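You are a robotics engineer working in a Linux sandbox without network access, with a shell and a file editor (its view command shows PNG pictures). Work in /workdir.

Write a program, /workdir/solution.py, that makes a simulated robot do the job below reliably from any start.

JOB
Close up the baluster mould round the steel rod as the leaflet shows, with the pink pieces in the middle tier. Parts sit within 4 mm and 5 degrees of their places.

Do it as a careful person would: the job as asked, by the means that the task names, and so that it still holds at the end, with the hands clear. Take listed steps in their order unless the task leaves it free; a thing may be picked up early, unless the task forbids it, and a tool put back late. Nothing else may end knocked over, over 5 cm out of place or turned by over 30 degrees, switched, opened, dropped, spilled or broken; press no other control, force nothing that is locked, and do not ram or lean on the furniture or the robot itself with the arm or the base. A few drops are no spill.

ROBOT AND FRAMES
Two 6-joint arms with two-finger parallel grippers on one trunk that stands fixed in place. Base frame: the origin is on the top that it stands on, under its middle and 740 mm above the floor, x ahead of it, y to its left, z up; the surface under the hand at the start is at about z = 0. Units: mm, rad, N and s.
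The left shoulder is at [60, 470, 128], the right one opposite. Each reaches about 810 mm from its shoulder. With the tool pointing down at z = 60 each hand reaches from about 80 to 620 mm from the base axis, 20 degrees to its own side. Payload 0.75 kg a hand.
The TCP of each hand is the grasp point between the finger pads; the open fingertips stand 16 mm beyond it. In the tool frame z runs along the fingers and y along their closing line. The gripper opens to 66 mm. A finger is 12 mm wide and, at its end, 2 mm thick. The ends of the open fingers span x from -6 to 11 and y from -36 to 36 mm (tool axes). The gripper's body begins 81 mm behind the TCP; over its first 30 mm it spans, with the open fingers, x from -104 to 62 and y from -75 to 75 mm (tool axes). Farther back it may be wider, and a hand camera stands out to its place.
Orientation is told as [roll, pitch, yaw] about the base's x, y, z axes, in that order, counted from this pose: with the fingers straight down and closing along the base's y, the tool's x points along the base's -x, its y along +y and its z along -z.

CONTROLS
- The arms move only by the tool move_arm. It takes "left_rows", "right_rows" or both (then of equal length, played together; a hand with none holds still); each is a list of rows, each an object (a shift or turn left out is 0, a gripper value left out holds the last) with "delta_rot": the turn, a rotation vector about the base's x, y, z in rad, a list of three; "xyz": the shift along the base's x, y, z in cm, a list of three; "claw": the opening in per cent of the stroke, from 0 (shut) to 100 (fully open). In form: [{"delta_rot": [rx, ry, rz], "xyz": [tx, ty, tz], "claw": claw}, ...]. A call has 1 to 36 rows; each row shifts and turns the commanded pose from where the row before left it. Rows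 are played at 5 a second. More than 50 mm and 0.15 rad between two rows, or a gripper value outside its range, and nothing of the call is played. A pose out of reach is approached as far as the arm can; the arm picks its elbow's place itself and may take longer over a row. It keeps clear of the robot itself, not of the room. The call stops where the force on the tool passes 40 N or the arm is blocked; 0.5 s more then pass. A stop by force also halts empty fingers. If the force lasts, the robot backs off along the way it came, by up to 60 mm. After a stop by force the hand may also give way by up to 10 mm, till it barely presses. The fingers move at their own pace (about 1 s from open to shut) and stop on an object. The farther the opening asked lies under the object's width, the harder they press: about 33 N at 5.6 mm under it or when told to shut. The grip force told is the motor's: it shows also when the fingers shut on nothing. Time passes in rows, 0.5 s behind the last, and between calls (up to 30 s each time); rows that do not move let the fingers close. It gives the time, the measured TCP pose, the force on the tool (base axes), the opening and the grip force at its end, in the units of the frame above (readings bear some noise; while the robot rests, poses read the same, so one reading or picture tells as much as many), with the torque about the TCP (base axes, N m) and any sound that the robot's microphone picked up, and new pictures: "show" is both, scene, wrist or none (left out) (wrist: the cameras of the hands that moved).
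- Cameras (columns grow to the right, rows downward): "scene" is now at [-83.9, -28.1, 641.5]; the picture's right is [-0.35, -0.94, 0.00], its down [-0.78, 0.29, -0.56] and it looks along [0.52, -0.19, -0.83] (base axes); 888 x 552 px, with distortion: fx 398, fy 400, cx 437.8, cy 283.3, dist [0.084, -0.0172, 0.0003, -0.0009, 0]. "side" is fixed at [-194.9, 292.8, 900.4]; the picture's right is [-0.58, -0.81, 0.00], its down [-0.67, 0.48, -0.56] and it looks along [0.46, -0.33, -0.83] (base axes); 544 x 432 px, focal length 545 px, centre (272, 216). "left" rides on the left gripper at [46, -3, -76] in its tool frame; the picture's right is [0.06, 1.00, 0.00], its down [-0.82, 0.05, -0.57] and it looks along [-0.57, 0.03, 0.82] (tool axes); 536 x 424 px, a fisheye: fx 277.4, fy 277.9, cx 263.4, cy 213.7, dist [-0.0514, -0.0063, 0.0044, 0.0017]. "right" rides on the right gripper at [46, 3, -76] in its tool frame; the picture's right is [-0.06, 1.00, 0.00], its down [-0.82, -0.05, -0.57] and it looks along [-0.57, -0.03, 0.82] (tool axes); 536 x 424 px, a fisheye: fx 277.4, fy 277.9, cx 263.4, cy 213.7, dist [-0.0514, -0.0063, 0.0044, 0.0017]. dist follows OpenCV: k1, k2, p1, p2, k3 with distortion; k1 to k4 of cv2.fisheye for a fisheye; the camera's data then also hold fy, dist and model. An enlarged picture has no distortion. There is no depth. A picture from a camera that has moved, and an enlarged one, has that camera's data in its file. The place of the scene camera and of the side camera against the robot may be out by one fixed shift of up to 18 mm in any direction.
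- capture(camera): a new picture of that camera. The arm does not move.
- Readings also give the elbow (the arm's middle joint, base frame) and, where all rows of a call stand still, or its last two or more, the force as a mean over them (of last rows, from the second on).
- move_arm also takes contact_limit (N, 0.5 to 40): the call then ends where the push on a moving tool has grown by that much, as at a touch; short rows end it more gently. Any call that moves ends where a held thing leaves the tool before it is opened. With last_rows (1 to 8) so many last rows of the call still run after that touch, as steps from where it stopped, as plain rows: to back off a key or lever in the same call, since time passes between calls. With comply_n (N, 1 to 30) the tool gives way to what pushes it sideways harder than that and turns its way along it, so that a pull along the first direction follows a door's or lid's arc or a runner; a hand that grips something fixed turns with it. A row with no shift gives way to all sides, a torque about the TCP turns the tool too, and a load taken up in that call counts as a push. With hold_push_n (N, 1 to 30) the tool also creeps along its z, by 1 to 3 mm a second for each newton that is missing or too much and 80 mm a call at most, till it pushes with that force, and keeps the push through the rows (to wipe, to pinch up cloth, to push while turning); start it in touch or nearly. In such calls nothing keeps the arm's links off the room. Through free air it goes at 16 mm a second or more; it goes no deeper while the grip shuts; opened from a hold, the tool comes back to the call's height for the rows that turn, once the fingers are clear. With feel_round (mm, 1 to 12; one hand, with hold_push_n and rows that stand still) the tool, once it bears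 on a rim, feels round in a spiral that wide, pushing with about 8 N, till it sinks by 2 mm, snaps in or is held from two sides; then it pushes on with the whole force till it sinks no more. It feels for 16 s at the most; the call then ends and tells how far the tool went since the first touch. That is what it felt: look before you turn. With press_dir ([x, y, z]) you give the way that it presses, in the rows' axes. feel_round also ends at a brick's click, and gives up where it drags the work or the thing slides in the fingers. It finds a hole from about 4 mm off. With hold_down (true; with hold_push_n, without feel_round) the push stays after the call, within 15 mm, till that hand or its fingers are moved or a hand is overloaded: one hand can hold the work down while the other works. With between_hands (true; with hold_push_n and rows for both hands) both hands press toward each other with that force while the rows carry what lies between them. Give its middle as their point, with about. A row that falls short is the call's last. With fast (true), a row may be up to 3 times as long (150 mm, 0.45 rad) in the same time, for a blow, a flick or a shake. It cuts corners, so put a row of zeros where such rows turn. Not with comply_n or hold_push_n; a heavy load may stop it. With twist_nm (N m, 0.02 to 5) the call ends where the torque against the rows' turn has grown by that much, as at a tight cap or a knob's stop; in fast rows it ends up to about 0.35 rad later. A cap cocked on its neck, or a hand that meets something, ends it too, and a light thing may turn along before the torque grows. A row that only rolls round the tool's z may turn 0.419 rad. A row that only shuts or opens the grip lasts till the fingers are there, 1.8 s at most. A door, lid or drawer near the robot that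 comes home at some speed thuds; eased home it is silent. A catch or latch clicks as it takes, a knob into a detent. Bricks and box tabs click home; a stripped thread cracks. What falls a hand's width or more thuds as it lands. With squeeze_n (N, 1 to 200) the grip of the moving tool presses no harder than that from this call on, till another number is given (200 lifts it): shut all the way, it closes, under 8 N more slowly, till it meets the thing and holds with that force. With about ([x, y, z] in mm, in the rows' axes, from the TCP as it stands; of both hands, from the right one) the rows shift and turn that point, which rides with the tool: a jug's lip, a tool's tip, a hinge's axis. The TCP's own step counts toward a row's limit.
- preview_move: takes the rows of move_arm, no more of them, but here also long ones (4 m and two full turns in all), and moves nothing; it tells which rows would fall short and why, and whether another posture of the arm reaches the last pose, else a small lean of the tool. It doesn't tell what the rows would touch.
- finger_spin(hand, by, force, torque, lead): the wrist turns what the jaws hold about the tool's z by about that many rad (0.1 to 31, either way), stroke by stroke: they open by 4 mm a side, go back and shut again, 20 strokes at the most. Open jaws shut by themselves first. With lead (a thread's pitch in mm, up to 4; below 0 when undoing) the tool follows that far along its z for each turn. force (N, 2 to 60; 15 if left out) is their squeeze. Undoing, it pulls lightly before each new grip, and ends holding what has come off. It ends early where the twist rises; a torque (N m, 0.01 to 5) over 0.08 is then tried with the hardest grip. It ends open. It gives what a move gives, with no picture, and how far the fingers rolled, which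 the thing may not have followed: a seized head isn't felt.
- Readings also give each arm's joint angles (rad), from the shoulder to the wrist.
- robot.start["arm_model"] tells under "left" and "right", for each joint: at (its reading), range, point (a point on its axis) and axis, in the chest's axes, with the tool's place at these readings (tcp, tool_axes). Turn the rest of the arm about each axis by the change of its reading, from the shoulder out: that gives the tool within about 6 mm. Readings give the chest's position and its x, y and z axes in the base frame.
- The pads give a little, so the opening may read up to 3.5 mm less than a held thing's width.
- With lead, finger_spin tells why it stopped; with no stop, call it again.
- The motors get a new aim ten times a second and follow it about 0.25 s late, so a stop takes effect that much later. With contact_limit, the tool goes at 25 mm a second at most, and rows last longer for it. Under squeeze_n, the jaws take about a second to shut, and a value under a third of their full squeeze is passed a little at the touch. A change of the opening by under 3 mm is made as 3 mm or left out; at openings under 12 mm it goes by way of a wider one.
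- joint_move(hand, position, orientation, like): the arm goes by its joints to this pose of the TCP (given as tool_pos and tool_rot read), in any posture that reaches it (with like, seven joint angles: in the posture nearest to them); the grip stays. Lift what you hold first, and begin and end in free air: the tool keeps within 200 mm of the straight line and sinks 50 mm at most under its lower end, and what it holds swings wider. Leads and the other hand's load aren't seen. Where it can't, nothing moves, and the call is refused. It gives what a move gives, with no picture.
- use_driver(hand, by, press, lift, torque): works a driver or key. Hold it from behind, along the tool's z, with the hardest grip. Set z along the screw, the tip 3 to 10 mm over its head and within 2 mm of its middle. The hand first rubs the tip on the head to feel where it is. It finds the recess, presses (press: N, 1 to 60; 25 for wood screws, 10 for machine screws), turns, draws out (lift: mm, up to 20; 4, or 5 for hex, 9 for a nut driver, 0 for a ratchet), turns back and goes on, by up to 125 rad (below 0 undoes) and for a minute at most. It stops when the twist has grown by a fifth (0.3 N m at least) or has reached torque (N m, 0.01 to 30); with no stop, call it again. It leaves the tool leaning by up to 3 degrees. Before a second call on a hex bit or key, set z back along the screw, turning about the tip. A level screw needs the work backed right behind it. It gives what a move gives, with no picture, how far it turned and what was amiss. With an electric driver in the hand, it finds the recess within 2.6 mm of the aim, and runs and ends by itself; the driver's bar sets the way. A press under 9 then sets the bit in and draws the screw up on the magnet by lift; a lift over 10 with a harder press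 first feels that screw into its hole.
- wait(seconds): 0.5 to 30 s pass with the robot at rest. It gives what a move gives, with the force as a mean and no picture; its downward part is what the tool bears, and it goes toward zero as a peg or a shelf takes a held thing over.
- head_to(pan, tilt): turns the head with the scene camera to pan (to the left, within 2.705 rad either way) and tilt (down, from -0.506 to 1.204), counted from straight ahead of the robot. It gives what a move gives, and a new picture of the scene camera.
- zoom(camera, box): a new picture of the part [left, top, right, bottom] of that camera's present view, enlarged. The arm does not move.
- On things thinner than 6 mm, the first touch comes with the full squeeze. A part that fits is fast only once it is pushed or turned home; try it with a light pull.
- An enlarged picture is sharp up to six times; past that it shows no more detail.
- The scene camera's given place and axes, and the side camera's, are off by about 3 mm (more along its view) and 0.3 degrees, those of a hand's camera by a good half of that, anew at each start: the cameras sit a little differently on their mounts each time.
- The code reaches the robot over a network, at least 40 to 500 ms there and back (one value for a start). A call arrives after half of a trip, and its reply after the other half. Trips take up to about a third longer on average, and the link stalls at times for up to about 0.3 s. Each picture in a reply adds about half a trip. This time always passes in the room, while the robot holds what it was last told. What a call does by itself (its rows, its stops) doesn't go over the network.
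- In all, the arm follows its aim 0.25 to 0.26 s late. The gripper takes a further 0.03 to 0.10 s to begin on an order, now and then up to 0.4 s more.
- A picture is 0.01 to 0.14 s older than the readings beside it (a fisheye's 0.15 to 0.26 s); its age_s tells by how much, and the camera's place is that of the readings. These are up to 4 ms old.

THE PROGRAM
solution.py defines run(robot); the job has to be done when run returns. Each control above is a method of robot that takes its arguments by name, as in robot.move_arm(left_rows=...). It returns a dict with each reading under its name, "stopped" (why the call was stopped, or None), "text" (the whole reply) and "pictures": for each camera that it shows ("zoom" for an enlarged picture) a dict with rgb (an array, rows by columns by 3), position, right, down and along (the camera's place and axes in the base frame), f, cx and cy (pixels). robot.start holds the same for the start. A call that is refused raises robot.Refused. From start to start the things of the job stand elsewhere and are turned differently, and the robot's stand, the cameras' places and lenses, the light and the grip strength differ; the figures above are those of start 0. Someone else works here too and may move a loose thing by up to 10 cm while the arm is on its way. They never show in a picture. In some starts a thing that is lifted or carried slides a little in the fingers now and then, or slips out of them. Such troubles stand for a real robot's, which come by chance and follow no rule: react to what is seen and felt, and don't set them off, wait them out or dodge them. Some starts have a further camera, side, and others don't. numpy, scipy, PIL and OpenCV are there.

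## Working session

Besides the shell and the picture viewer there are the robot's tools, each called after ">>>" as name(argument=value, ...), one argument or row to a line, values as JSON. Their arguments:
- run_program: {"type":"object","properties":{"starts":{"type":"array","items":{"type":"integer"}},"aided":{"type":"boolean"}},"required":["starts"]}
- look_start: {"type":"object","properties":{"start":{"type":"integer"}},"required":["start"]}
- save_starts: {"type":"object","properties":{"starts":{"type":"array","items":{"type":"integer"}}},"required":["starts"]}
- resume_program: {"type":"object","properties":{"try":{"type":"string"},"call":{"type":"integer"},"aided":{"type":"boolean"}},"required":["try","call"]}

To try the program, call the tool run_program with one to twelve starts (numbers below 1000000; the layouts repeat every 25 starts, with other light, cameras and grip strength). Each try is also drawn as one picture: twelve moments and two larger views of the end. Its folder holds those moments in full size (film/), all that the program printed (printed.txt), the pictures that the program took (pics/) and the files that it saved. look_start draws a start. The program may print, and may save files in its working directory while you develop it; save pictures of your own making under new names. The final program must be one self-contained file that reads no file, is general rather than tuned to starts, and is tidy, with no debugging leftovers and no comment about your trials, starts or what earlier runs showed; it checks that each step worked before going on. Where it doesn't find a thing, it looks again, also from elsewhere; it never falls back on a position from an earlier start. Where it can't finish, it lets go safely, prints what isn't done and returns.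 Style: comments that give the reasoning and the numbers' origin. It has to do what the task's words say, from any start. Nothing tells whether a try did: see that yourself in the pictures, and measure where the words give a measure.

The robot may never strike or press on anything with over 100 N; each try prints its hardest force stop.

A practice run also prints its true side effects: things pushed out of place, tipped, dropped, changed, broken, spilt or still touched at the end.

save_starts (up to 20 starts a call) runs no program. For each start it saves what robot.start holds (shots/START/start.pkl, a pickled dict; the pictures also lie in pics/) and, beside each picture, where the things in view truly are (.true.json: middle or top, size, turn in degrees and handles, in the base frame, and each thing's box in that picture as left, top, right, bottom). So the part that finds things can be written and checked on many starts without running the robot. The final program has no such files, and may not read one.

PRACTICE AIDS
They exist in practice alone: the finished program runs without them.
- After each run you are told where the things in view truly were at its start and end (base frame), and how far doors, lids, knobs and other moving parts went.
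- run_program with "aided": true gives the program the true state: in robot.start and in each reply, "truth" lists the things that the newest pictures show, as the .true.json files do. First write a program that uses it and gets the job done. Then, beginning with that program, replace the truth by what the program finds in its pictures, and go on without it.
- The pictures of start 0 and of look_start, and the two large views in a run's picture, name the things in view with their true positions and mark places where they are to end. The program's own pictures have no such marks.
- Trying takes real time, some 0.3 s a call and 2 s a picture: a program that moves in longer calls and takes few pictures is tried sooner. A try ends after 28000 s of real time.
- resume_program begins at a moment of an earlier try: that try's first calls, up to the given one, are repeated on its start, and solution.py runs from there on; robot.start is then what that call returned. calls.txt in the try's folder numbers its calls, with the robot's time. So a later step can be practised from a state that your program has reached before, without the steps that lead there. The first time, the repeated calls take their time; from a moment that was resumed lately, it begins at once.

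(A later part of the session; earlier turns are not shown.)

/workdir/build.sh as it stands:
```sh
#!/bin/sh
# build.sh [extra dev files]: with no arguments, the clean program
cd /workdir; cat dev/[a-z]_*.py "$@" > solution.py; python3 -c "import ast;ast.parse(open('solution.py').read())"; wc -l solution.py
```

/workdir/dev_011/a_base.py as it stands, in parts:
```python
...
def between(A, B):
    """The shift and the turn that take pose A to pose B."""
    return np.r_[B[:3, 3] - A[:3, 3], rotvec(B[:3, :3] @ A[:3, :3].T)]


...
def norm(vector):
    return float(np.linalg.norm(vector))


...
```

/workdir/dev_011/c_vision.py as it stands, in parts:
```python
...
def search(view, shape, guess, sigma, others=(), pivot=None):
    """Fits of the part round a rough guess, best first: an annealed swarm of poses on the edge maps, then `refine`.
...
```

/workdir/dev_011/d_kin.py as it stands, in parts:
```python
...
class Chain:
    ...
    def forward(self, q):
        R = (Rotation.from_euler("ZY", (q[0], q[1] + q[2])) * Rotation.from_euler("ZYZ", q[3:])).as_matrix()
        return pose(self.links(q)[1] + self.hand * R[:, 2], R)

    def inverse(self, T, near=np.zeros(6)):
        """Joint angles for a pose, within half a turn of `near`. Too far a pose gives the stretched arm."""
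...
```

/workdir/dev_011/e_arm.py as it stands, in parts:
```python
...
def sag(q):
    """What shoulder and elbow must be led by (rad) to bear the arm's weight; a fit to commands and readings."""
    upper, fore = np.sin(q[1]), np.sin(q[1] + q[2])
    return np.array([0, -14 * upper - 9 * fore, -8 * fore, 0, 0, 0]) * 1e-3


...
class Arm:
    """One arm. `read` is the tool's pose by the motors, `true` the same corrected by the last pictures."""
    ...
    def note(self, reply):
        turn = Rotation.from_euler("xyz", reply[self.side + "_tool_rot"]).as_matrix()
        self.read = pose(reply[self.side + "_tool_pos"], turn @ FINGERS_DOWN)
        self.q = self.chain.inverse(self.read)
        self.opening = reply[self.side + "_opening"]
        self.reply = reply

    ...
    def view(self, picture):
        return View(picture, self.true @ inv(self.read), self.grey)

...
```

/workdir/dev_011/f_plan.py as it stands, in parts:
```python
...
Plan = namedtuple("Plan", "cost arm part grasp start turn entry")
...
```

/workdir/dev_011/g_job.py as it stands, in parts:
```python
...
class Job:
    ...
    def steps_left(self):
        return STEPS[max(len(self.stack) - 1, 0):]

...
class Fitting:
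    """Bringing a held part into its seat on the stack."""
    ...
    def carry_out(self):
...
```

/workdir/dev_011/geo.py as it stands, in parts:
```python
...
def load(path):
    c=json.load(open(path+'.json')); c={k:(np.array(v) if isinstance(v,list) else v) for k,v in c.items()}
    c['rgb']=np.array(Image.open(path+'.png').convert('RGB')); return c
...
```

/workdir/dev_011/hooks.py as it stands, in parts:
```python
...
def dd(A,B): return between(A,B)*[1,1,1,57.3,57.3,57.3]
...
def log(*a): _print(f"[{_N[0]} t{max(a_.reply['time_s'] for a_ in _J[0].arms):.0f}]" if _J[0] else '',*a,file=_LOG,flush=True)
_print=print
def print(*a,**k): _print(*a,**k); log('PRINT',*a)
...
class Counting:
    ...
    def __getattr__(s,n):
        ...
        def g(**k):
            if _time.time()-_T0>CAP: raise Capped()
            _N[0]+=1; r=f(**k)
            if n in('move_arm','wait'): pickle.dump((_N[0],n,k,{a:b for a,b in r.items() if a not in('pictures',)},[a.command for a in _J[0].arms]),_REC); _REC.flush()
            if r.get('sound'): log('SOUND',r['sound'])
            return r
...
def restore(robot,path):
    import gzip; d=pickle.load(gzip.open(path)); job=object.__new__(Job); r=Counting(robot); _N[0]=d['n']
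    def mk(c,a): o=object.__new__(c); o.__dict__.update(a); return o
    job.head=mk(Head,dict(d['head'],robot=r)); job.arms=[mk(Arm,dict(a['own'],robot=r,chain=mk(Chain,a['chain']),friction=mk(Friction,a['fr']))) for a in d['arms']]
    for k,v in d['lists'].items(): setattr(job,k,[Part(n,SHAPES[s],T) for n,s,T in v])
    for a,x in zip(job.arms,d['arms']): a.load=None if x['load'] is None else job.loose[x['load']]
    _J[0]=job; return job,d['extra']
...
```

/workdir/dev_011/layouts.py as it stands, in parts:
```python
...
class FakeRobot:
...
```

View /workdir/v/t.jpg

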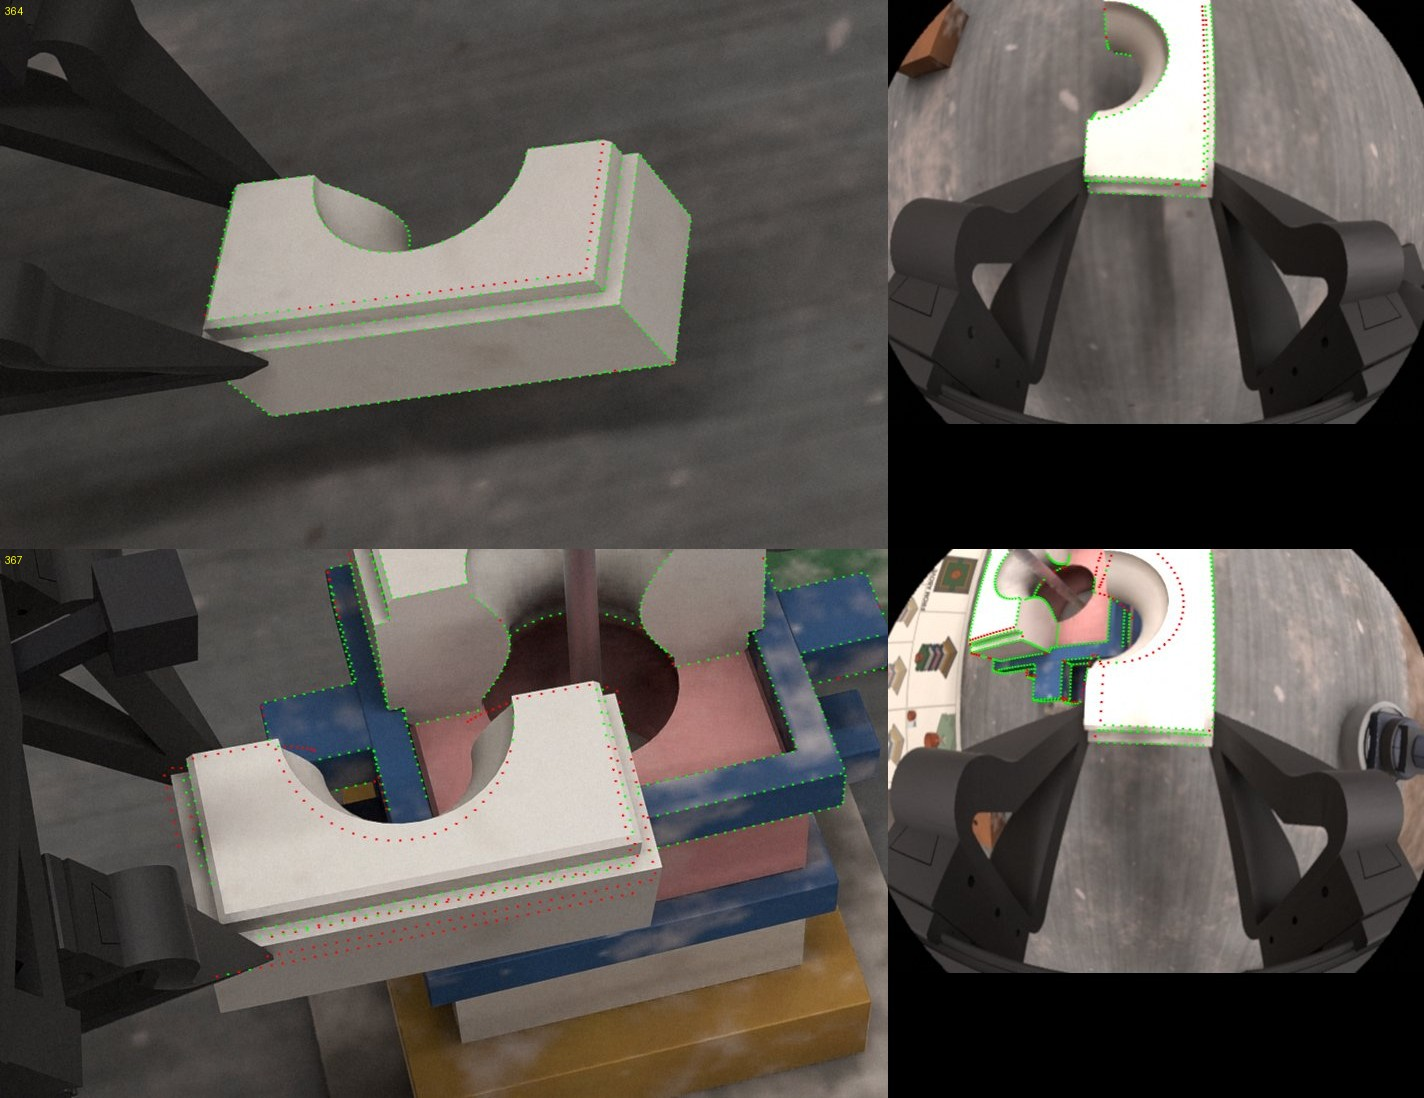

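```bash
cd /workdir && ls runs/012_start3/pics | head -8; ls runs/012_start3/pics | wc -l; ls runs/012_start3/pics | tail -3; head -12 runs/012_start3/calls.txt; du -sh runs; df -h . | tail -1; awk '/PLACED lower frame/{f=1} /PLACED far half of tier 2/{f=0} f' runs/012_start7/log.txt | grep -v "move\|wrig" | cut -c1-200 | head -40
```

```text
000_left.json
000_left.png
000_right.json
000_right.png
000_scene.json
000_scene.png
000_side.json
000_side.png
648
600_right.png
601_zoom.json
601_zoom.png
1 7.1 s move_arm
2 13.5 s move_arm
3 13.7 s capture
4 14.1 s zoom
5 16.2 s capture
6 16.6 s zoom
7 18.2 s zoom
8 18.7 s zoom
9 19.2 s zoom
10 19.7 s zoom
11 20.5 s zoom
12 21.1 s zoom
2.5G	runs
/dev/vda        252G  3.9G   78G   5% /
[213 t396] PLACED lower frame [-0.1  0.7  0.3] [0.1 0.1 0.2]
[220 t396] PICK pink half right lean28u cost1.1 [102.9 232.    2.3] r[ -0.1   0.4 -77.7] entry (0, 48, 38)
[221 t409]   travel right miss [-1.9 -2.2  2.1] q [1.4, 0.85, 0.83, 0.24, 0.97, 2.69]
[232 t426]   grip 43.4
[233 t429] PRINT far half of tier 2: it left the fingers
[235 t440]   travel right miss [-1.   2.3 14. ] q [0.0, -0.13, 1.5, 0.01, 1.8, -0.01]
[240 t440]   there? pink half False 0.10/407
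[246 t440] STOCK leaflet [552.1 -82.3  -0. ] -95 | rod holder [527.1 191.6   0.3] 66 | white half [343.7 246.7   1.6] 91 | white half [298.   89.    1.1] -66 | pink half [423.6  80.    1. ] 97 | frame
[246 t440] PICK pink half right lean28u cost1.2 [100.2 227.9   2.3] r[ -0.1   0.4 -80.1] entry (0, 48, 38)
[247 t455]   travel right miss [  2.   -4.9 -12.1] q [1.4, 0.81, 0.94, 0.24, 0.9, 2.74]
[258 t472]   grip 43.4
[261 t476]   see x1 0.1s m0.80 81/195 86/250 dh [ 0.6  0.   0.3  0.  -0.2 -0.4] in[ 0.1  0.1 -0.5  0.5  0.5 -0.1]
[261 t476] PLACE far half of tier 2
[261 t476] PRINT far half of tier 2: the right arm finds no clear way
[263 t491]   travel right miss [ 5.  -2.5  9.5] q [-0.01, -0.09, 1.49, 0.0, 1.81, -0.01]
[272 t491] STOCK leaflet [552.1 -82.3  -0. ] -95 | rod holder [527.1 191.6   0.3] 66 | white half [343.7 246.7   1.6] 91 | white half [298.   89.    1.1] -66 | pink half [423.6  80.    1. ] 97 | frame
[274 t510]   travel right miss [-6.4 -1.1  9.9] q [1.43, 0.95, 0.73, 0.21, 0.92, 2.78]
[276 t511]   see x3 0.8s m0.82 84/199 85/264 dh [-0.   0.1  0.2 -0.   0.   0.1] in[ 0.3  0.6 -0.5  0.5  0.7 -0.1]
[282 t523]   grip 52.4
[283 t527] PICK pink half right lean28u cost1.2 [101.9 232.3   4.2] r[ -0.1   1.6 -80.6] entry (0, 48, 38)
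[284 t530]   travel right miss [-0.3 -1.   6. ] q [1.39, 0.82, 0.88, 0.25, 0.95, 2.73]
[294 t546]   grip 43.4
[298 t551]   see x1 0.1s m0.80 79/197 86/247 dh [ 0.6  0.2  0.4  0.1 -0.2 -0.4] in[0.7 0.3 1.2 0.5 0.5 0.2]
[298 t551] PLACE far half of tier 2
[298 t551] PRINT far half of tier 2: the right arm finds no clear way
[300 t566]   travel right miss [ 4.6  1.  10.2] q [-0.0, -0.09, 1.49, 0.01, 1.8, -0.0]
[309 t566] STOCK leaflet [552.1 -82.3  -0. ] -95 | rod holder [527.1 191.6   0.3] 66 | white half [343.7 246.7   1.6] 91 | white half [298.   89.    1.1] -66 | pink half [423.6  80.    1. ] 97 | frame
[309 t566] PLACE far half of tier 2
[310 t578]   travel right miss [-4.  -6.1  2.9] q [0.58, 0.32, 1.49, 0.5, 1.07, 2.0]
[312 t579]   see x4 1.4s m0.84 77/235 94/259 81/207 94/137 79/26 dh [-1.6 -2.  -1.5 -1.9  1.4  0.8] in[ 1.5 -0.1  1.4  1.1  4.8  0.1] OFF[ 43.  -12.3  34.8][-5.1  0.5 -1. ] n[0.2 0. ]
[319 t592]   see x1 0.2s m0.86 75/247 94/292 90/141 89/351 87/30 dh [-0.9  0.9 -1.1  0.4  0.4  0.6] in[2.1 0.1 0.1 0.9 9.4 0. ] OFF[ 0.1 -3.1  9.1][-4.2  0.2  0.6] n[-0.  -0.1]
[323 t598]   see x1 0.2s m0.86 80/248 92/345 90/162 88/351 90/32 dh [-1.1  0.5 -0.5  0.1  0.3  0.2] in[2.3 0.  0.1 0.8 9.3 0.1] OFF[-0.   0.8 11.8][0.1 0.3 0.3] n[-0.1 -0. ]
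[327 t610]   see x1 0.2s m0.87 83/245 92/341 87/166 90/343 93/26 dh [-0.6  0.3  0.3  0.1 -0.1  0.1] in[2.3 0.1 0.2 0.9 9.4 0. ] OFF[0.3 0.5 0.2][ 0.2  0.1 -0.5] n[0.4 0.2]
[329 t614]   grip 52.4
[332 t618]   see x1 0.2s m0.81 84/306 91/367 79/254 66/58 dh [ 0.8 -0.5 -0.1 -0.4 -0.1 -0.5] REST[0.4 0.6 0.3][ 0.3  0.1 -0.5]
```

View /workdir/runs/012_start7/film.png

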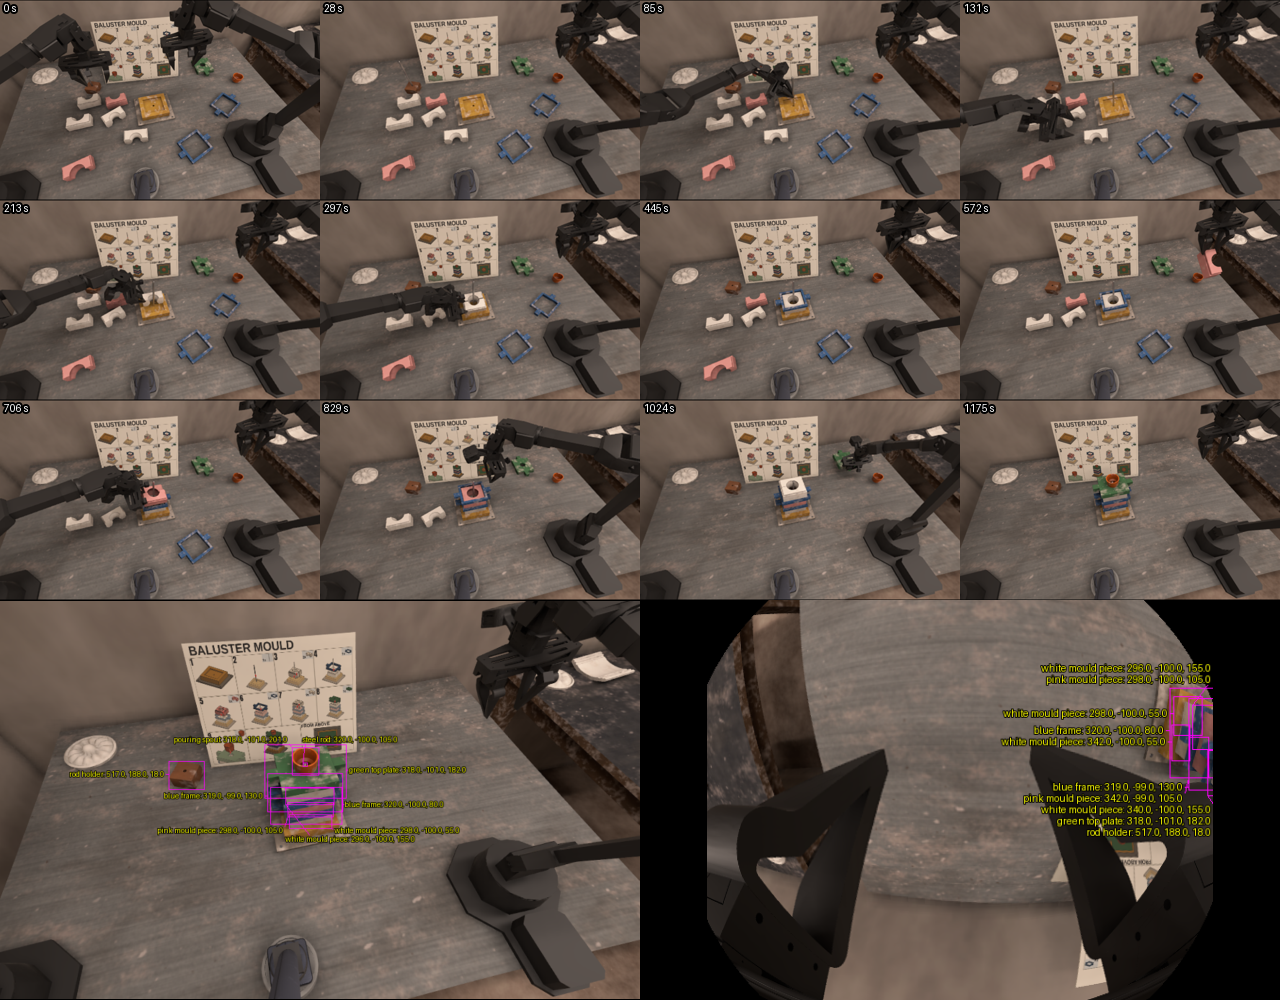

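```bash
cd /workdir && python3 - <<'E'
exec(open('/workdir/dev/idlib.txt').read())
import re
R={r[0]:r for r in recs('runs/012_start7/rec.pkl')}
for k in (232,233):
    rep=R[k][3]; print(k,len(R[k][2]['right_rows']),rep['stopped'],rep['time_s'],rep['right_tool_pos'],rep['right_opening'],[x for x in rep if not x.startswith(('left','right_','chest','head','text','time','stopped'))])
K=set()
for run in sorted(glob.glob('runs/01[12]*')):
    for k,name,args,rep,cmds in recs(run+'/rec.pkl'):
        for x in rep:
            if not x.startswith(('left_','right_','chest','head','text','time','stopped')): K.add(x)
    out=[];cur=None
    for l in open(run+'/log.txt'):
        if ' PICK ' in l: cur=[l.split()[3][:3]]; out.append(cur)
        m=re.search(r' in\[([^\]]*)\]',l)
        if m and cur is not None: cur.append(np.array(m.group(1).split(),float))
    print(run[5:],' '.join(f"{c[0]}:{max(norm(v[:3]) for v in c[1:]):.0f}/{max(norm(v[3:]) for v in c[1:]):.0f}" for c in out if len(c)>1))
print(K)
E
```

```text
232 2 None 426.5 [124.9, 183.7, 58.4] 43.4 ["right joints allow a turn about the tool's z of"]
233 9 stopped in row 7 (right hand): the held thing left the tool; the commanded pose is now the measured one 429.2 [125.1, 182.7, 98.5] 0.0 ["right joints allow a turn about the tool's z of"]
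011_start1 rod:2/1 whi:2/1 whi:1/1 fra:3/3 pin:1/3 pin:2/1 fra:1/1 whi:1/1 whi:1/1 top:1/0 spo:2/1
011_start10 rod:5/3 whi:3/1 whi:3/1 fra:3/1 pin:3/2 pin:3/1 fra:2/3 whi:3/1 whi:3/1 top:1/3 spo:1/1
011_start4 rod:5/2 whi:2/0 whi:3/1 fra:2/0 pin:2/1 pin:3/2 fra:2/1 whi:2/1 whi:3/2 top:1/2 spo:2/1
011_start8 rod:5/4 whi:2/1 whi:2/1 fra:2/1 pin:2/1 pin:2/1 fra:2/8 whi:1/0 whi:1/1 top:2/1 spo:2/1
012_start0 rod:5/3 whi:1/6 whi:1/4 fra:2/7 pin:2/1 pin:2/0
012_start11 rod:4/2 whi:3/0 whi:1/1 fra:3/1 pin:1/1 pin:1/1 fra:2/1 whi:2/1 whi:1/1 top:1/7 spo:2/1
012_start12 rod:4/1 whi:1/1 whi:2/1 fra:2/1 pin:2/1 pin:2/0 fra:3/1 whi:1/1 whi:2/1 top:1/1 spo:1/1
012_start2 rod:3/3 whi:1/1 whi:1/1 fra:2/1 pin:1/1 pin:1/1 fra:5/1 whi:1/1 whi:1/1 top:2/1 spo:3/1
012_start3 rod:16/2 whi:1/1 whi:2/1 fra:3/1 pin:2/1 pin:2/1 fra:1/1 whi:2/1 whi:7/20 whi:10/19 whi:2/0 top:11/2 spo:4/1
012_start5 rod:6/1 whi:2/1 whi:1/1 fra:1/1 pin:2/1 pin:2/1 fra:2/1 whi:2/2 whi:2/3 top:2/0 spo:2/2
012_start6 rod:5/2 whi:1/1 whi:1/0 fra:1/1 pin:2/0 pin:1/2 fra:2/3 whi:2/1 whi:2/1 top:2/1 spo:1/1
012_start7 rod:4/3 whi:1/1 whi:2/4 fra:2/1 pin:1/1 pin:2/9 pin:3/6 fra:6/3 whi:1/1 whi:1/4 top:3/5 spo:2/2
012_start9 rod:3/3 whi:2/1 whi:3/1 fra:2/3 pin:1/1 pin:2/1 fra:2/4 whi:1/0 whi:2/1 top:1/1 spo:2/1
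{"left joints allow a turn about the tool's z of", 'right hand out of reach, approached as far as the arm can', "right joints allow a turn about the tool's z of"}
```

```bash
cd /workdir && ls runs/012_start3/pics | sed -n 9,30p | tr '\n' ' '; cat > dev/replay.txt <<'E'
# replay(run, first call): a robot that gives the recorded replies; state(run, cp): the job at a checkpoint
exec(open('/workdir/dev/idlib.txt').read())
import os,gzip
def pictures(run):
    R={r[0]:r for r in recs(run+'/rec.pkl')}; files=sorted((f[:-4] for f in glob.glob(run+'/pics/*.png') if not os.path.basename(f).startswith('000')),key=lambda f:int(os.path.basename(f).split('_')[0]))
    P={}
    for l in open(run+'/calls.txt'):
        k,name=int(l.split()[0]),l.split()[3]
        if name in('zoom','capture','head_to') or (k in R and R[k][2].get('show')): P[k]=files.pop(0) if files else None
    return R,P
class Replay:
    Refused=RuntimeError
    def __init__(s,run,k):
        s.R,s.P=pictures(run); s.k=k; pic=lambda n:load(f'{run}/pics/000_{n}')
        s.start=dict(FakeRobot(int(run.split('start')[1])%25).start)
    def __getattr__(s,name):
        def f(**a):
            s.k+=1; rep=dict(s.R[s.k][3]) if s.k in s.R else {}
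            if s.k in s.P: rep['pictures']={s.P[s.k].split('_')[-1]:load(s.P[s.k])}
            return rep
        return f
def state(run,cp,hooks='/workdir/dev/hooks.py'):
    run=glob.glob('/workdir/runs/'+run)[0]; os.makedirs('/tmp/rp',exist_ok=True); os.chdir('/tmp/rp')
    if 'restore' not in globals(): exec(open(hooks).read(),globals())
    job,extra=restore(Replay(run,cp),f'{run}/cp{cp:04d}.gz')
    if extra:
        plan=Plan(0,job.arms[extra['arm']],job.loose[extra['part']],*extra['rest']); return job,plan
    return job,None
E
cat > /tmp/r1.py <<'E'
exec(open('/workdir/dev/replay.txt').read())
job,plan=state('012_start3',364)
_search=search
def search(view,shape,guess,sigma,*a):
    r=_search(view,shape,guess,sigma,*a); _print(view.fisheye,shape.colour,[(round(f.support,2),f.count,dd(guess,f.T)) for f in r]); return r
try: Fitting(job,plan,job.steps_left[0]).carry_out()
except Setback as e: _print(e)
for s in _S['settles']: _print(s[0][:2],[(round(f.support,2),f.count) for f in s[5]])
E
python3 /tmp/r1.py 2>&1 | tail -20 | cut -c1-260
```

```text
005_scene.json 005_scene.png 006_zoom.json 006_zoom.png 007_scene.json 007_scene.png 008_zoom.json 008_zoom.png 009_zoom.json 009_zoom.png 010_zoom.json 010_zoom.png 011_zoom.json 011_zoom.png 012_zoom.json 012_zoom.png 013_zoom.json 013_zoom.png 014_zoom.json 014_zoom.png 015_zoom.json 015_zoom.png True white [(0.62, 211, array([  7.2,  -0.2,  13.2,  -0.9, -17.8,  -0.2])), (0.62, 211, array([  7.2,  -0.2,  13.3,  -0.9, -17.6,  -0.2])), (0.57, 184, array([  7.7,  -0.2,  18.1,  -0.8, -18.5,  -0.3]))]
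False white [(0.53, 289, array([ 7.5,  7.3, -8.5,  3.2, -0.3, -0.3])), (0.53, 289, array([ 7.5,  7.3, -8.5,  3.2, -0.3, -0.3])), (0.53, 290, array([ 7.4,  7.2, -8.3,  3.1, -0.3, -0.4]))]
True blue [(0.86, 144, array([ 0.2, -9.2, 12.1, -1.4, -0.8,  0.6])), (0.86, 144, array([ 0.2, -9.2, 12.1, -1.3, -0.8,  0.6])), (0.86, 144, array([ 0.2, -9.2, 12.1, -1.3, -0.8,  0.6]))]
the white half isn't seen in the fingers
(np.float64(0.48165032365411853), np.float64(0.352866370659636)) [(0.65, 205), (0.14, 345), (0.37, 148), (0.81, 195), (0.25, 243), (0.89, 163), (0.36, 7), (0.0, 0)]
(np.float64(0.4990896541377422), np.float64(0.36028929105974333)) [(0.61, 199), (0.18, 310), (0.39, 126), (0.82, 189), (0.25, 239), (0.89, 163), (0.62, 4), (0.0, 0)]
(np.float64(0.6029414880805645), np.float64(0.5005304387821262)) [(0.52, 186), (0.52, 308), (0.55, 139), (0.83, 205), (0.48, 218), (0.89, 160), (0.36, 22), (0.0, 0)]
(np.float64(0.6645951343189437), np.float64(0.3997531790038828)) [(0.56, 182), (0.3, 314), (0.85, 161), (0.8, 225), (0.8, 222), (0.89, 163), (0.46, 20), (0.0, 0)]
```

```bash
cd /workdir && python3 - <<'E'
exec(open('/workdir/dev/idlib.txt').read())
a=Arm(FakeRobot(0),'right'); print(a.chain.limits.T, a.chain.upper,a.chain.fore,a.chain.hand,a.chain.shoulder); print(FakeRobot(0).start['arm_model']['right']['range'])
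for k,name,args,rep,cmds in recs('runs/012_start0/rec.pkl'):
    key=[x for x in rep if 'out of reach' in x]
    if key or k in (287,304,305): a.note(rep); print(k,rep['right_tool_pos'],rep['right_joint angles'],a.q,rep[key[0]] if key else '')
E
```

```text
[[-3.05 -1.62 -0.16 -3.05 -1.83 -3.05]
 [ 3.05  1.42  2.91  3.05  2.2   3.05]] 305.852546172171 299.97363217456297 199.7137451453956 [  60.  -469.9  128.1]
[[-3.05433, 3.05433], [-1.81514, 1.22173], [0.0, 0.0], [0.03491, 3.10669], [-3.05433, 3.05433], [-1.8326, 2.19911], [-3.05433, 3.05433]]
287 [59.2, -317.7, 49.8] [1.573, -0.483, 0.0, 2.665, 0.003, 0.995, 0.763] [ 1.57 -0.29  2.47  0.    0.99  0.76] 
290 [59.7, -317.2, 43.9] [1.571, -0.466, 0.0, 2.677, 0.002, 0.962, 0.763] [ 1.57 -0.27  2.48  0.    0.96  0.76] row 2 (row 2: the arm would meet the robot's body; short by 7.0 mm and 0.0 rad)
304 [59.7, -320.6, 56.2] [1.569, -0.522, 0.0, 2.663, 0.002, 1.026, 0.763] [ 1.57 -0.33  2.47  0.    1.03  0.77] 
305 [60.1, -320.4, 49.2] [1.569, -0.487, 0.0, 2.67, 0.003, 1.0, 0.759] [ 1.57 -0.29  2.47  0.    1.    0.76] 
308 [59.8, -320.9, 47.6] [1.571, -0.489, 0.0, 2.677, 0.002, 0.99, 0.77] [ 1.57 -0.29  2.48  0.    0.99  0.77] row 1 (row 1: the arm would meet the robot's body; short by 7.0 mm and 0.017 rad)
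321 [59.2, -334.8, 83.7] [1.571, -0.658, 0.0, 2.635, 0.003, 1.185, 0.768] [ 1.57 -0.46  2.44  0.    1.18  0.77] row 2 (row 2: the arm would meet the robot's body; short by 12.0 mm and 0.0 rad)
332 [59.2, -354.3, 107.3] [1.557, -0.777, 0.0, 2.606, 0.012, 1.346, 0.756] [ 1.56 -0.58  2.41  0.01  1.34  0.75] row 27 (row 27: the arm would meet the robot's body; short by 12.0 mm and 0.017 rad)
342 [57.3, -350.3, 107.2] [1.569, -0.759, 0.0, 2.599, 0.016, 1.335, 0.763] [ 1.57 -0.56  2.4   0.01  1.33  0.77] row 27 (row 27: the arm would meet the robot's body; short by 5.0 mm and 0.0 rad)
```

```bash
cd /workdir && python3 - <<'E'
exec(open('/workdir/dev/idlib.txt').read())
a=Arm(FakeRobot(0),'right')
for k,name,args,rep,cmds in recs('runs/012_start0/rec.pkl'):
    if 'right_rows' in args and k>270 and len(args['right_rows'])>1:
        a.note(rep); qc=a.chain.inverse(cmds[1]); print(k,np.round((qc-sag(a.q)-a.q)*1e3),any('out of' in x for x in rep))
E
```

```text
284 [ -1. -11.  12.  -2.  -9.  -3.] False
287 [-3. -6. 10.  2. -5. -2.] False
290 [  -2.   83.   62.    3. -144.    3.] True
291 [  5. -19.  93.   8. -88.  11.] False
301 [  -5.   45.   55.    2. -110.   -1.] False
304 [  -3.   72.   64.    2. -140.    3.] False
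305 [   4.   63.   59.    0. -139.   11.] False
308 [   4.  174.  113.    2. -304.    4.] True
309 [  -5.  -35.  180.   14. -180.    3.] False
318 [   3.   76.  144.   -1. -238.    5.] False
321 [   6.  233.  181.   -2. -423.    2.] True
322 [  -7.  -18.  255.   22. -276.   -7.] False
323 [ -11.  -36.  282.   22. -271.  -10.] False
332 [  11.  176.  226.    0. -427.    8.] True
333 [  -4.  -11.  269.   23. -300.   -3.] False
342 [   3.  176.  235.    1. -455.    2.] True
343 [  -3.   -2.  275.   25. -316.    1.] False
344 [  -5.  -32.  303.   29. -306.   -3.] False
```

```bash
cd /workdir && grep -h "PLACED rod" runs/01[12]*/log.txt | cut -c1-80 | tr '\n' ';'; cat > dev/x4.py <<'E'


def run(robot):
    arm=Arm(robot,'right')
    def pv(qs):
        rows=[];last=arm.command
        for q in qs:
            g=arm.chain.forward(q); s=between(last,g); rows.append({"xyz":(s[:3]/10).tolist(),"delta_rot":s[3:].tolist()}); last=g
        r=robot.preview_move(right_rows=rows); print({k:v for k,v in r.items() if k!='pictures'})
    a=np.array([1.57,-0.36,2.34,0.06,1.18,0.72]); b=np.array([1.57,-0.15,2.55,0.0,0.75,0.76])
    pv(list(np.linspace(arm.q,a,8)[1:]))
    pv(list(np.linspace(arm.q,a,8)[1:])+[b,a])
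E
./build.sh dev/x4.py
```

```text
[61 t83] PLACED rod [-0.4 -0.2 -0.8] [-1.6  1.8  0. ];[61 t91] PLACED rod [-0.4  0.4  0.3] [ 1.8  0.9 -0.1];[60 t86] PLACED rod [-0.1  0.2 -1.1] [ 1.3  0.6 -0. ];[66 t94] PLACED rod [0.2 0.  0.6] [ 0.1 -0.5 -0. ];[68 t109] PLACED rod [-0.2  0.4 -1.1] [ 1.7  1.1 -0.1];[63 t99] PLACED rod [-0.3  0.2 -1. ] [ 1.   0.1 -0. ];[62 t85] PLACED rod [ 0.  -0.1  1.2] [ 0.1 -0.7  0. ];[60 t89] PLACED rod [ 0.1  0.3 -0.8] [ 1.4  0.4 -0. ];[64 t89] PLACED rod [0.1 0.1 0.8] [ 0.3 -0.3 -0. ];[60 t100] PLACED rod [-0.4 -0.1  0.5] [ 0.4  1.3 -0. ];[62 t82] PLACED rod [-0.2 -0.2 -0.4] [-1.7 -0.2  0. ];[63 t115] PLACED rod [-0.1  0.4  0.1] [1.7 0.6 0. ];[56 t87] PLACED rod [-0.1  0.5 -1.3] [ 1.7  0.6 -0. ];1588 solution.py
```

>>> run_program(
  starts=[0],
)

```text
start 0: the program ran to its end; ended at 1 s after 2 calls; force stops 0; side effects: none; picture: runs/013_start0/film.png
truly, at the start (base frame, mm): steel rod middle [453.0, 178.0, 101.0], turned -101.0 degrees; white mould piece middle [126.0, -15.0, 25.0], turned -124.0 degrees; white mould piece middle [362.0, 252.0, 25.0], turned 79.0 degrees; blue frame middle [97.0, -261.0, 8.0], turned -132.0 degrees; pink mould piece middle [173.0, 273.0, 25.0], turned -91.0 degrees; pink mould piece middle [339.0, 100.0, 25.0], turned 127.0 degrees; blue frame middle [214.0, -545.0, 8.0], turned -95.0 degrees; white mould piece middle [227.0, 89.0, 25.0], turned -92.0 degrees; white mould piece middle [267.0, 248.0, 25.0], turned 95.0 degrees; green top plate middle [391.0, -278.0, 10.0], turned 15.0 degrees; pouring spout middle [346.0, -411.0, 19.0], turned 145.0 degrees; rod holder middle [453.0, 178.0, 18.0], turned -101.0 degrees; leaflet middle [615.0, -53.0, 133.0], turned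 -88.0 degrees
truly, at the end (base frame, mm): steel rod middle [453.0, 178.0, 101.0], turned -101.0 degrees; white mould piece middle [126.0, -15.0, 25.0], turned -124.0 degrees; white mould piece middle [362.0, 252.0, 25.0], turned 79.0 degrees; blue frame middle [97.0, -261.0, 8.0], turned -132.0 degrees; pink mould piece middle [173.0, 273.0, 25.0], turned -91.0 degrees; pink mould piece middle [339.0, 100.0, 25.0], turned 127.0 degrees; blue frame middle [214.0, -545.0, 8.0], turned -95.0 degrees; white mould piece middle [227.0, 89.0, 25.0], turned -92.0 degrees; white mould piece middle [267.0, 248.0, 25.0], turned 95.0 degrees; green top plate middle [391.0, -278.0, 10.0], turned 15.0 degrees; pouring spout middle [346.0, -411.0, 19.0], turned 145.0 degrees; rod holder middle [453.0, 178.0, 18.0], turned -101.0 degrees; leaflet middle [615.0, -53.0, 133.0], turned -88.0 degrees
{'stopped': None, 'text': 'every row is in reach', 'every row is in reach': ''}
{'stopped': None, 'text': "right hand would fall short: row 8 (row 8: the arm would meet the robot's body; short by 34.0 mm and 0.017 rad; another posture of the arm reaches the last pose)", 'right hand would fall short': "row 8 (row 8: the arm would meet the robot's body; short by 34.0 mm and 0.017 rad; another posture of the arm reaches the last pose)"}
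```

```bash
cd /workdir && for f in runs/01[12]*/log.txt; do awk '/PLACE rod/{f=1} /PLACED rod/{f=0} f' $f | grep "OFF\|REST" | tail -3 | sed 's/.*\(OFF\|REST\)/\1/' | tr '\n' ' '; echo; done; awk '/PLACE rod/{f=1} /PLACED rod/{f=0} f' runs/012_start9/log.txt | cut -c1-170
```

```text
OFF[ 2.9 -0.2 25.6][0.  0.1 0.1] OFF[-0.5  0.  -0. ][-0.6  0.5  0.1] REST[-0.4 -0.2 -0.8][-1.6  1.8  0. ] 
OFF[ 0.7  0.5 24.5][0.1 0.1 0.1] OFF[-0.4  0.6 -4.8][1.8 0.7 0.3] REST[-0.4  0.4  0.3][ 1.8  0.9 -0.1] 
OFF[-1.2  1.  24.4][-0.   0.3 -0.2] OFF[-0.3  0.  -0.1][0.8 0.6 0.4] REST[-0.1  0.2 -1.1][ 1.3  0.6 -0. ] 
OFF[ 2.9  1.1 21.2][ 0.7 -0.6  0.2] OFF[ 0.2 -0.   1.6][0.8 0.  0.3] REST[0.2 0.  0.6][ 0.1 -0.5 -0. ] 
OFF[ 0.5  0.7 25.4][ 0.  -0.1 -0. ] OFF[-0.2  0.3  0.2][1.3 0.5 0.3] REST[-0.2  0.4 -1.1][ 1.7  1.1 -0.1] 
OFF[ 1.  -0.1 26.7][-0.  -0.2  0.1] OFF[-0.1  0.1 -0.4][0.7 1.  0.1] REST[-0.3  0.2 -1. ][ 1.   0.1 -0. ] 
OFF[-0.2 -0.3 25.4][-0.1  0.3  0. ] OFF[-0.3 -0.1 -0.6][ 0.2  1.  -0. ] REST[ 0.  -0.1  1.2][ 0.1 -0.7  0. ] 
OFF[ 0.9 -0.7 25.5][ 0.1 -0.  -0.1] OFF[-0.  -0.   2.1][0.5 0.1 0.6] REST[ 0.1  0.3 -0.8][ 1.4  0.4 -0. ] 
OFF[ 0.5 -1.1 26.8][-0.3  0.1 -0.2] OFF[0.  0.1 1.4][0.4 0.1 0.1] REST[0.1 0.1 0.8][ 0.3 -0.3 -0. ] 
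OFF[ 0.8  0.2 25.4][ 0.   0.4 -0.1] OFF[-0.4 -0.  -0. ][0.5 1.1 0.3] REST[-0.4 -0.1  0.5][ 0.4  1.3 -0. ] 
OFF[ 0.5  0.9 26.2][ 0.1 -0.3 -0.1] OFF[-0.2 -0.1  2.4][0.1 0.1 0.4] REST[-0.2 -0.2 -0.4][-1.7 -0.2  0. ] 
OFF[-0.8 -1.2 25. ][0.1 0.3 0.2] OFF[-0.1  0.6  0.7][ 1.2 -0.  -0.1] REST[-0.1  0.4  0.1][1.7 0.6 0. ] 
OFF[ 0.7 -0.3 26.3][0.  0.2 0.2] OFF[-0.2  0.5 -0.1][1.7 0.3 0. ] REST[-0.1  0.5 -1.3][ 1.7  0.6 -0. ] 
[41 t56] PLACE rod
[42 t62]   travel left miss [-0.7 -0.3 -1.1] q [-0.92, 0.97, 0.67, -0.81, 1.23, 1.35]
[44 t63]   see x4 0.8s m0.86 86/163 87/205 91/206 dh [-0.1  1.   1.4 -1.9  0.2 -0.1] in[-1.2 -1.3 -2.8  0.3 -0.1  0. ] OFF[-0.2  0.8 61.4][ 0.4 -0.8 -0.1]
[45 t67]   move 1 [0.8 0.2]
[47 t68]   see x1 0.1s m0.85 84/162 86/208 90/284 dh [ 1.2  0.2 -0.  -0.3  0.3  0. ] in[-0.3 -1.  -2.4  0.2  0.2  0.1] OFF[ 0.7 -0.3 26.3][0.  0.2 0.2]
[48 t73]   wrig 1.5 aim [ 0. -0. 18.] got [-0.9 -0.1 15.9] [ 0.   0.2 -0.1] F [ 8. -9.  0.]
[49 t78]   wrig 0.9 aim [ 0.4  0.1 -2.5] got [-1.1 -1.   1.2] [-0.1  0.5  0. ] F [-4.  7. -1.]
[51 t79]   see x1 0.1s m0.85 86/134 86/176 89/332 dh [ 1.1 -0.4  0.3  0.1  0.3 -0.1] in[ 0.4 -1.1 -1.  -0.2  2.  -0.1] OFF[-0.2  0.5 -0.1][1.7 0.3 0. ]
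[53 t82]   grip 16.0
[54 t86]   move 1 [2.3 0.2]
[56 t87]   see x1 0.1s m0.85 79/184 87/195 91/393 dh [ 0.7  0.1 -0.7 -0.2  0.3 -0.2] REST[-0.1  0.5 -1.3][ 1.7  0.6 -0. ]
```

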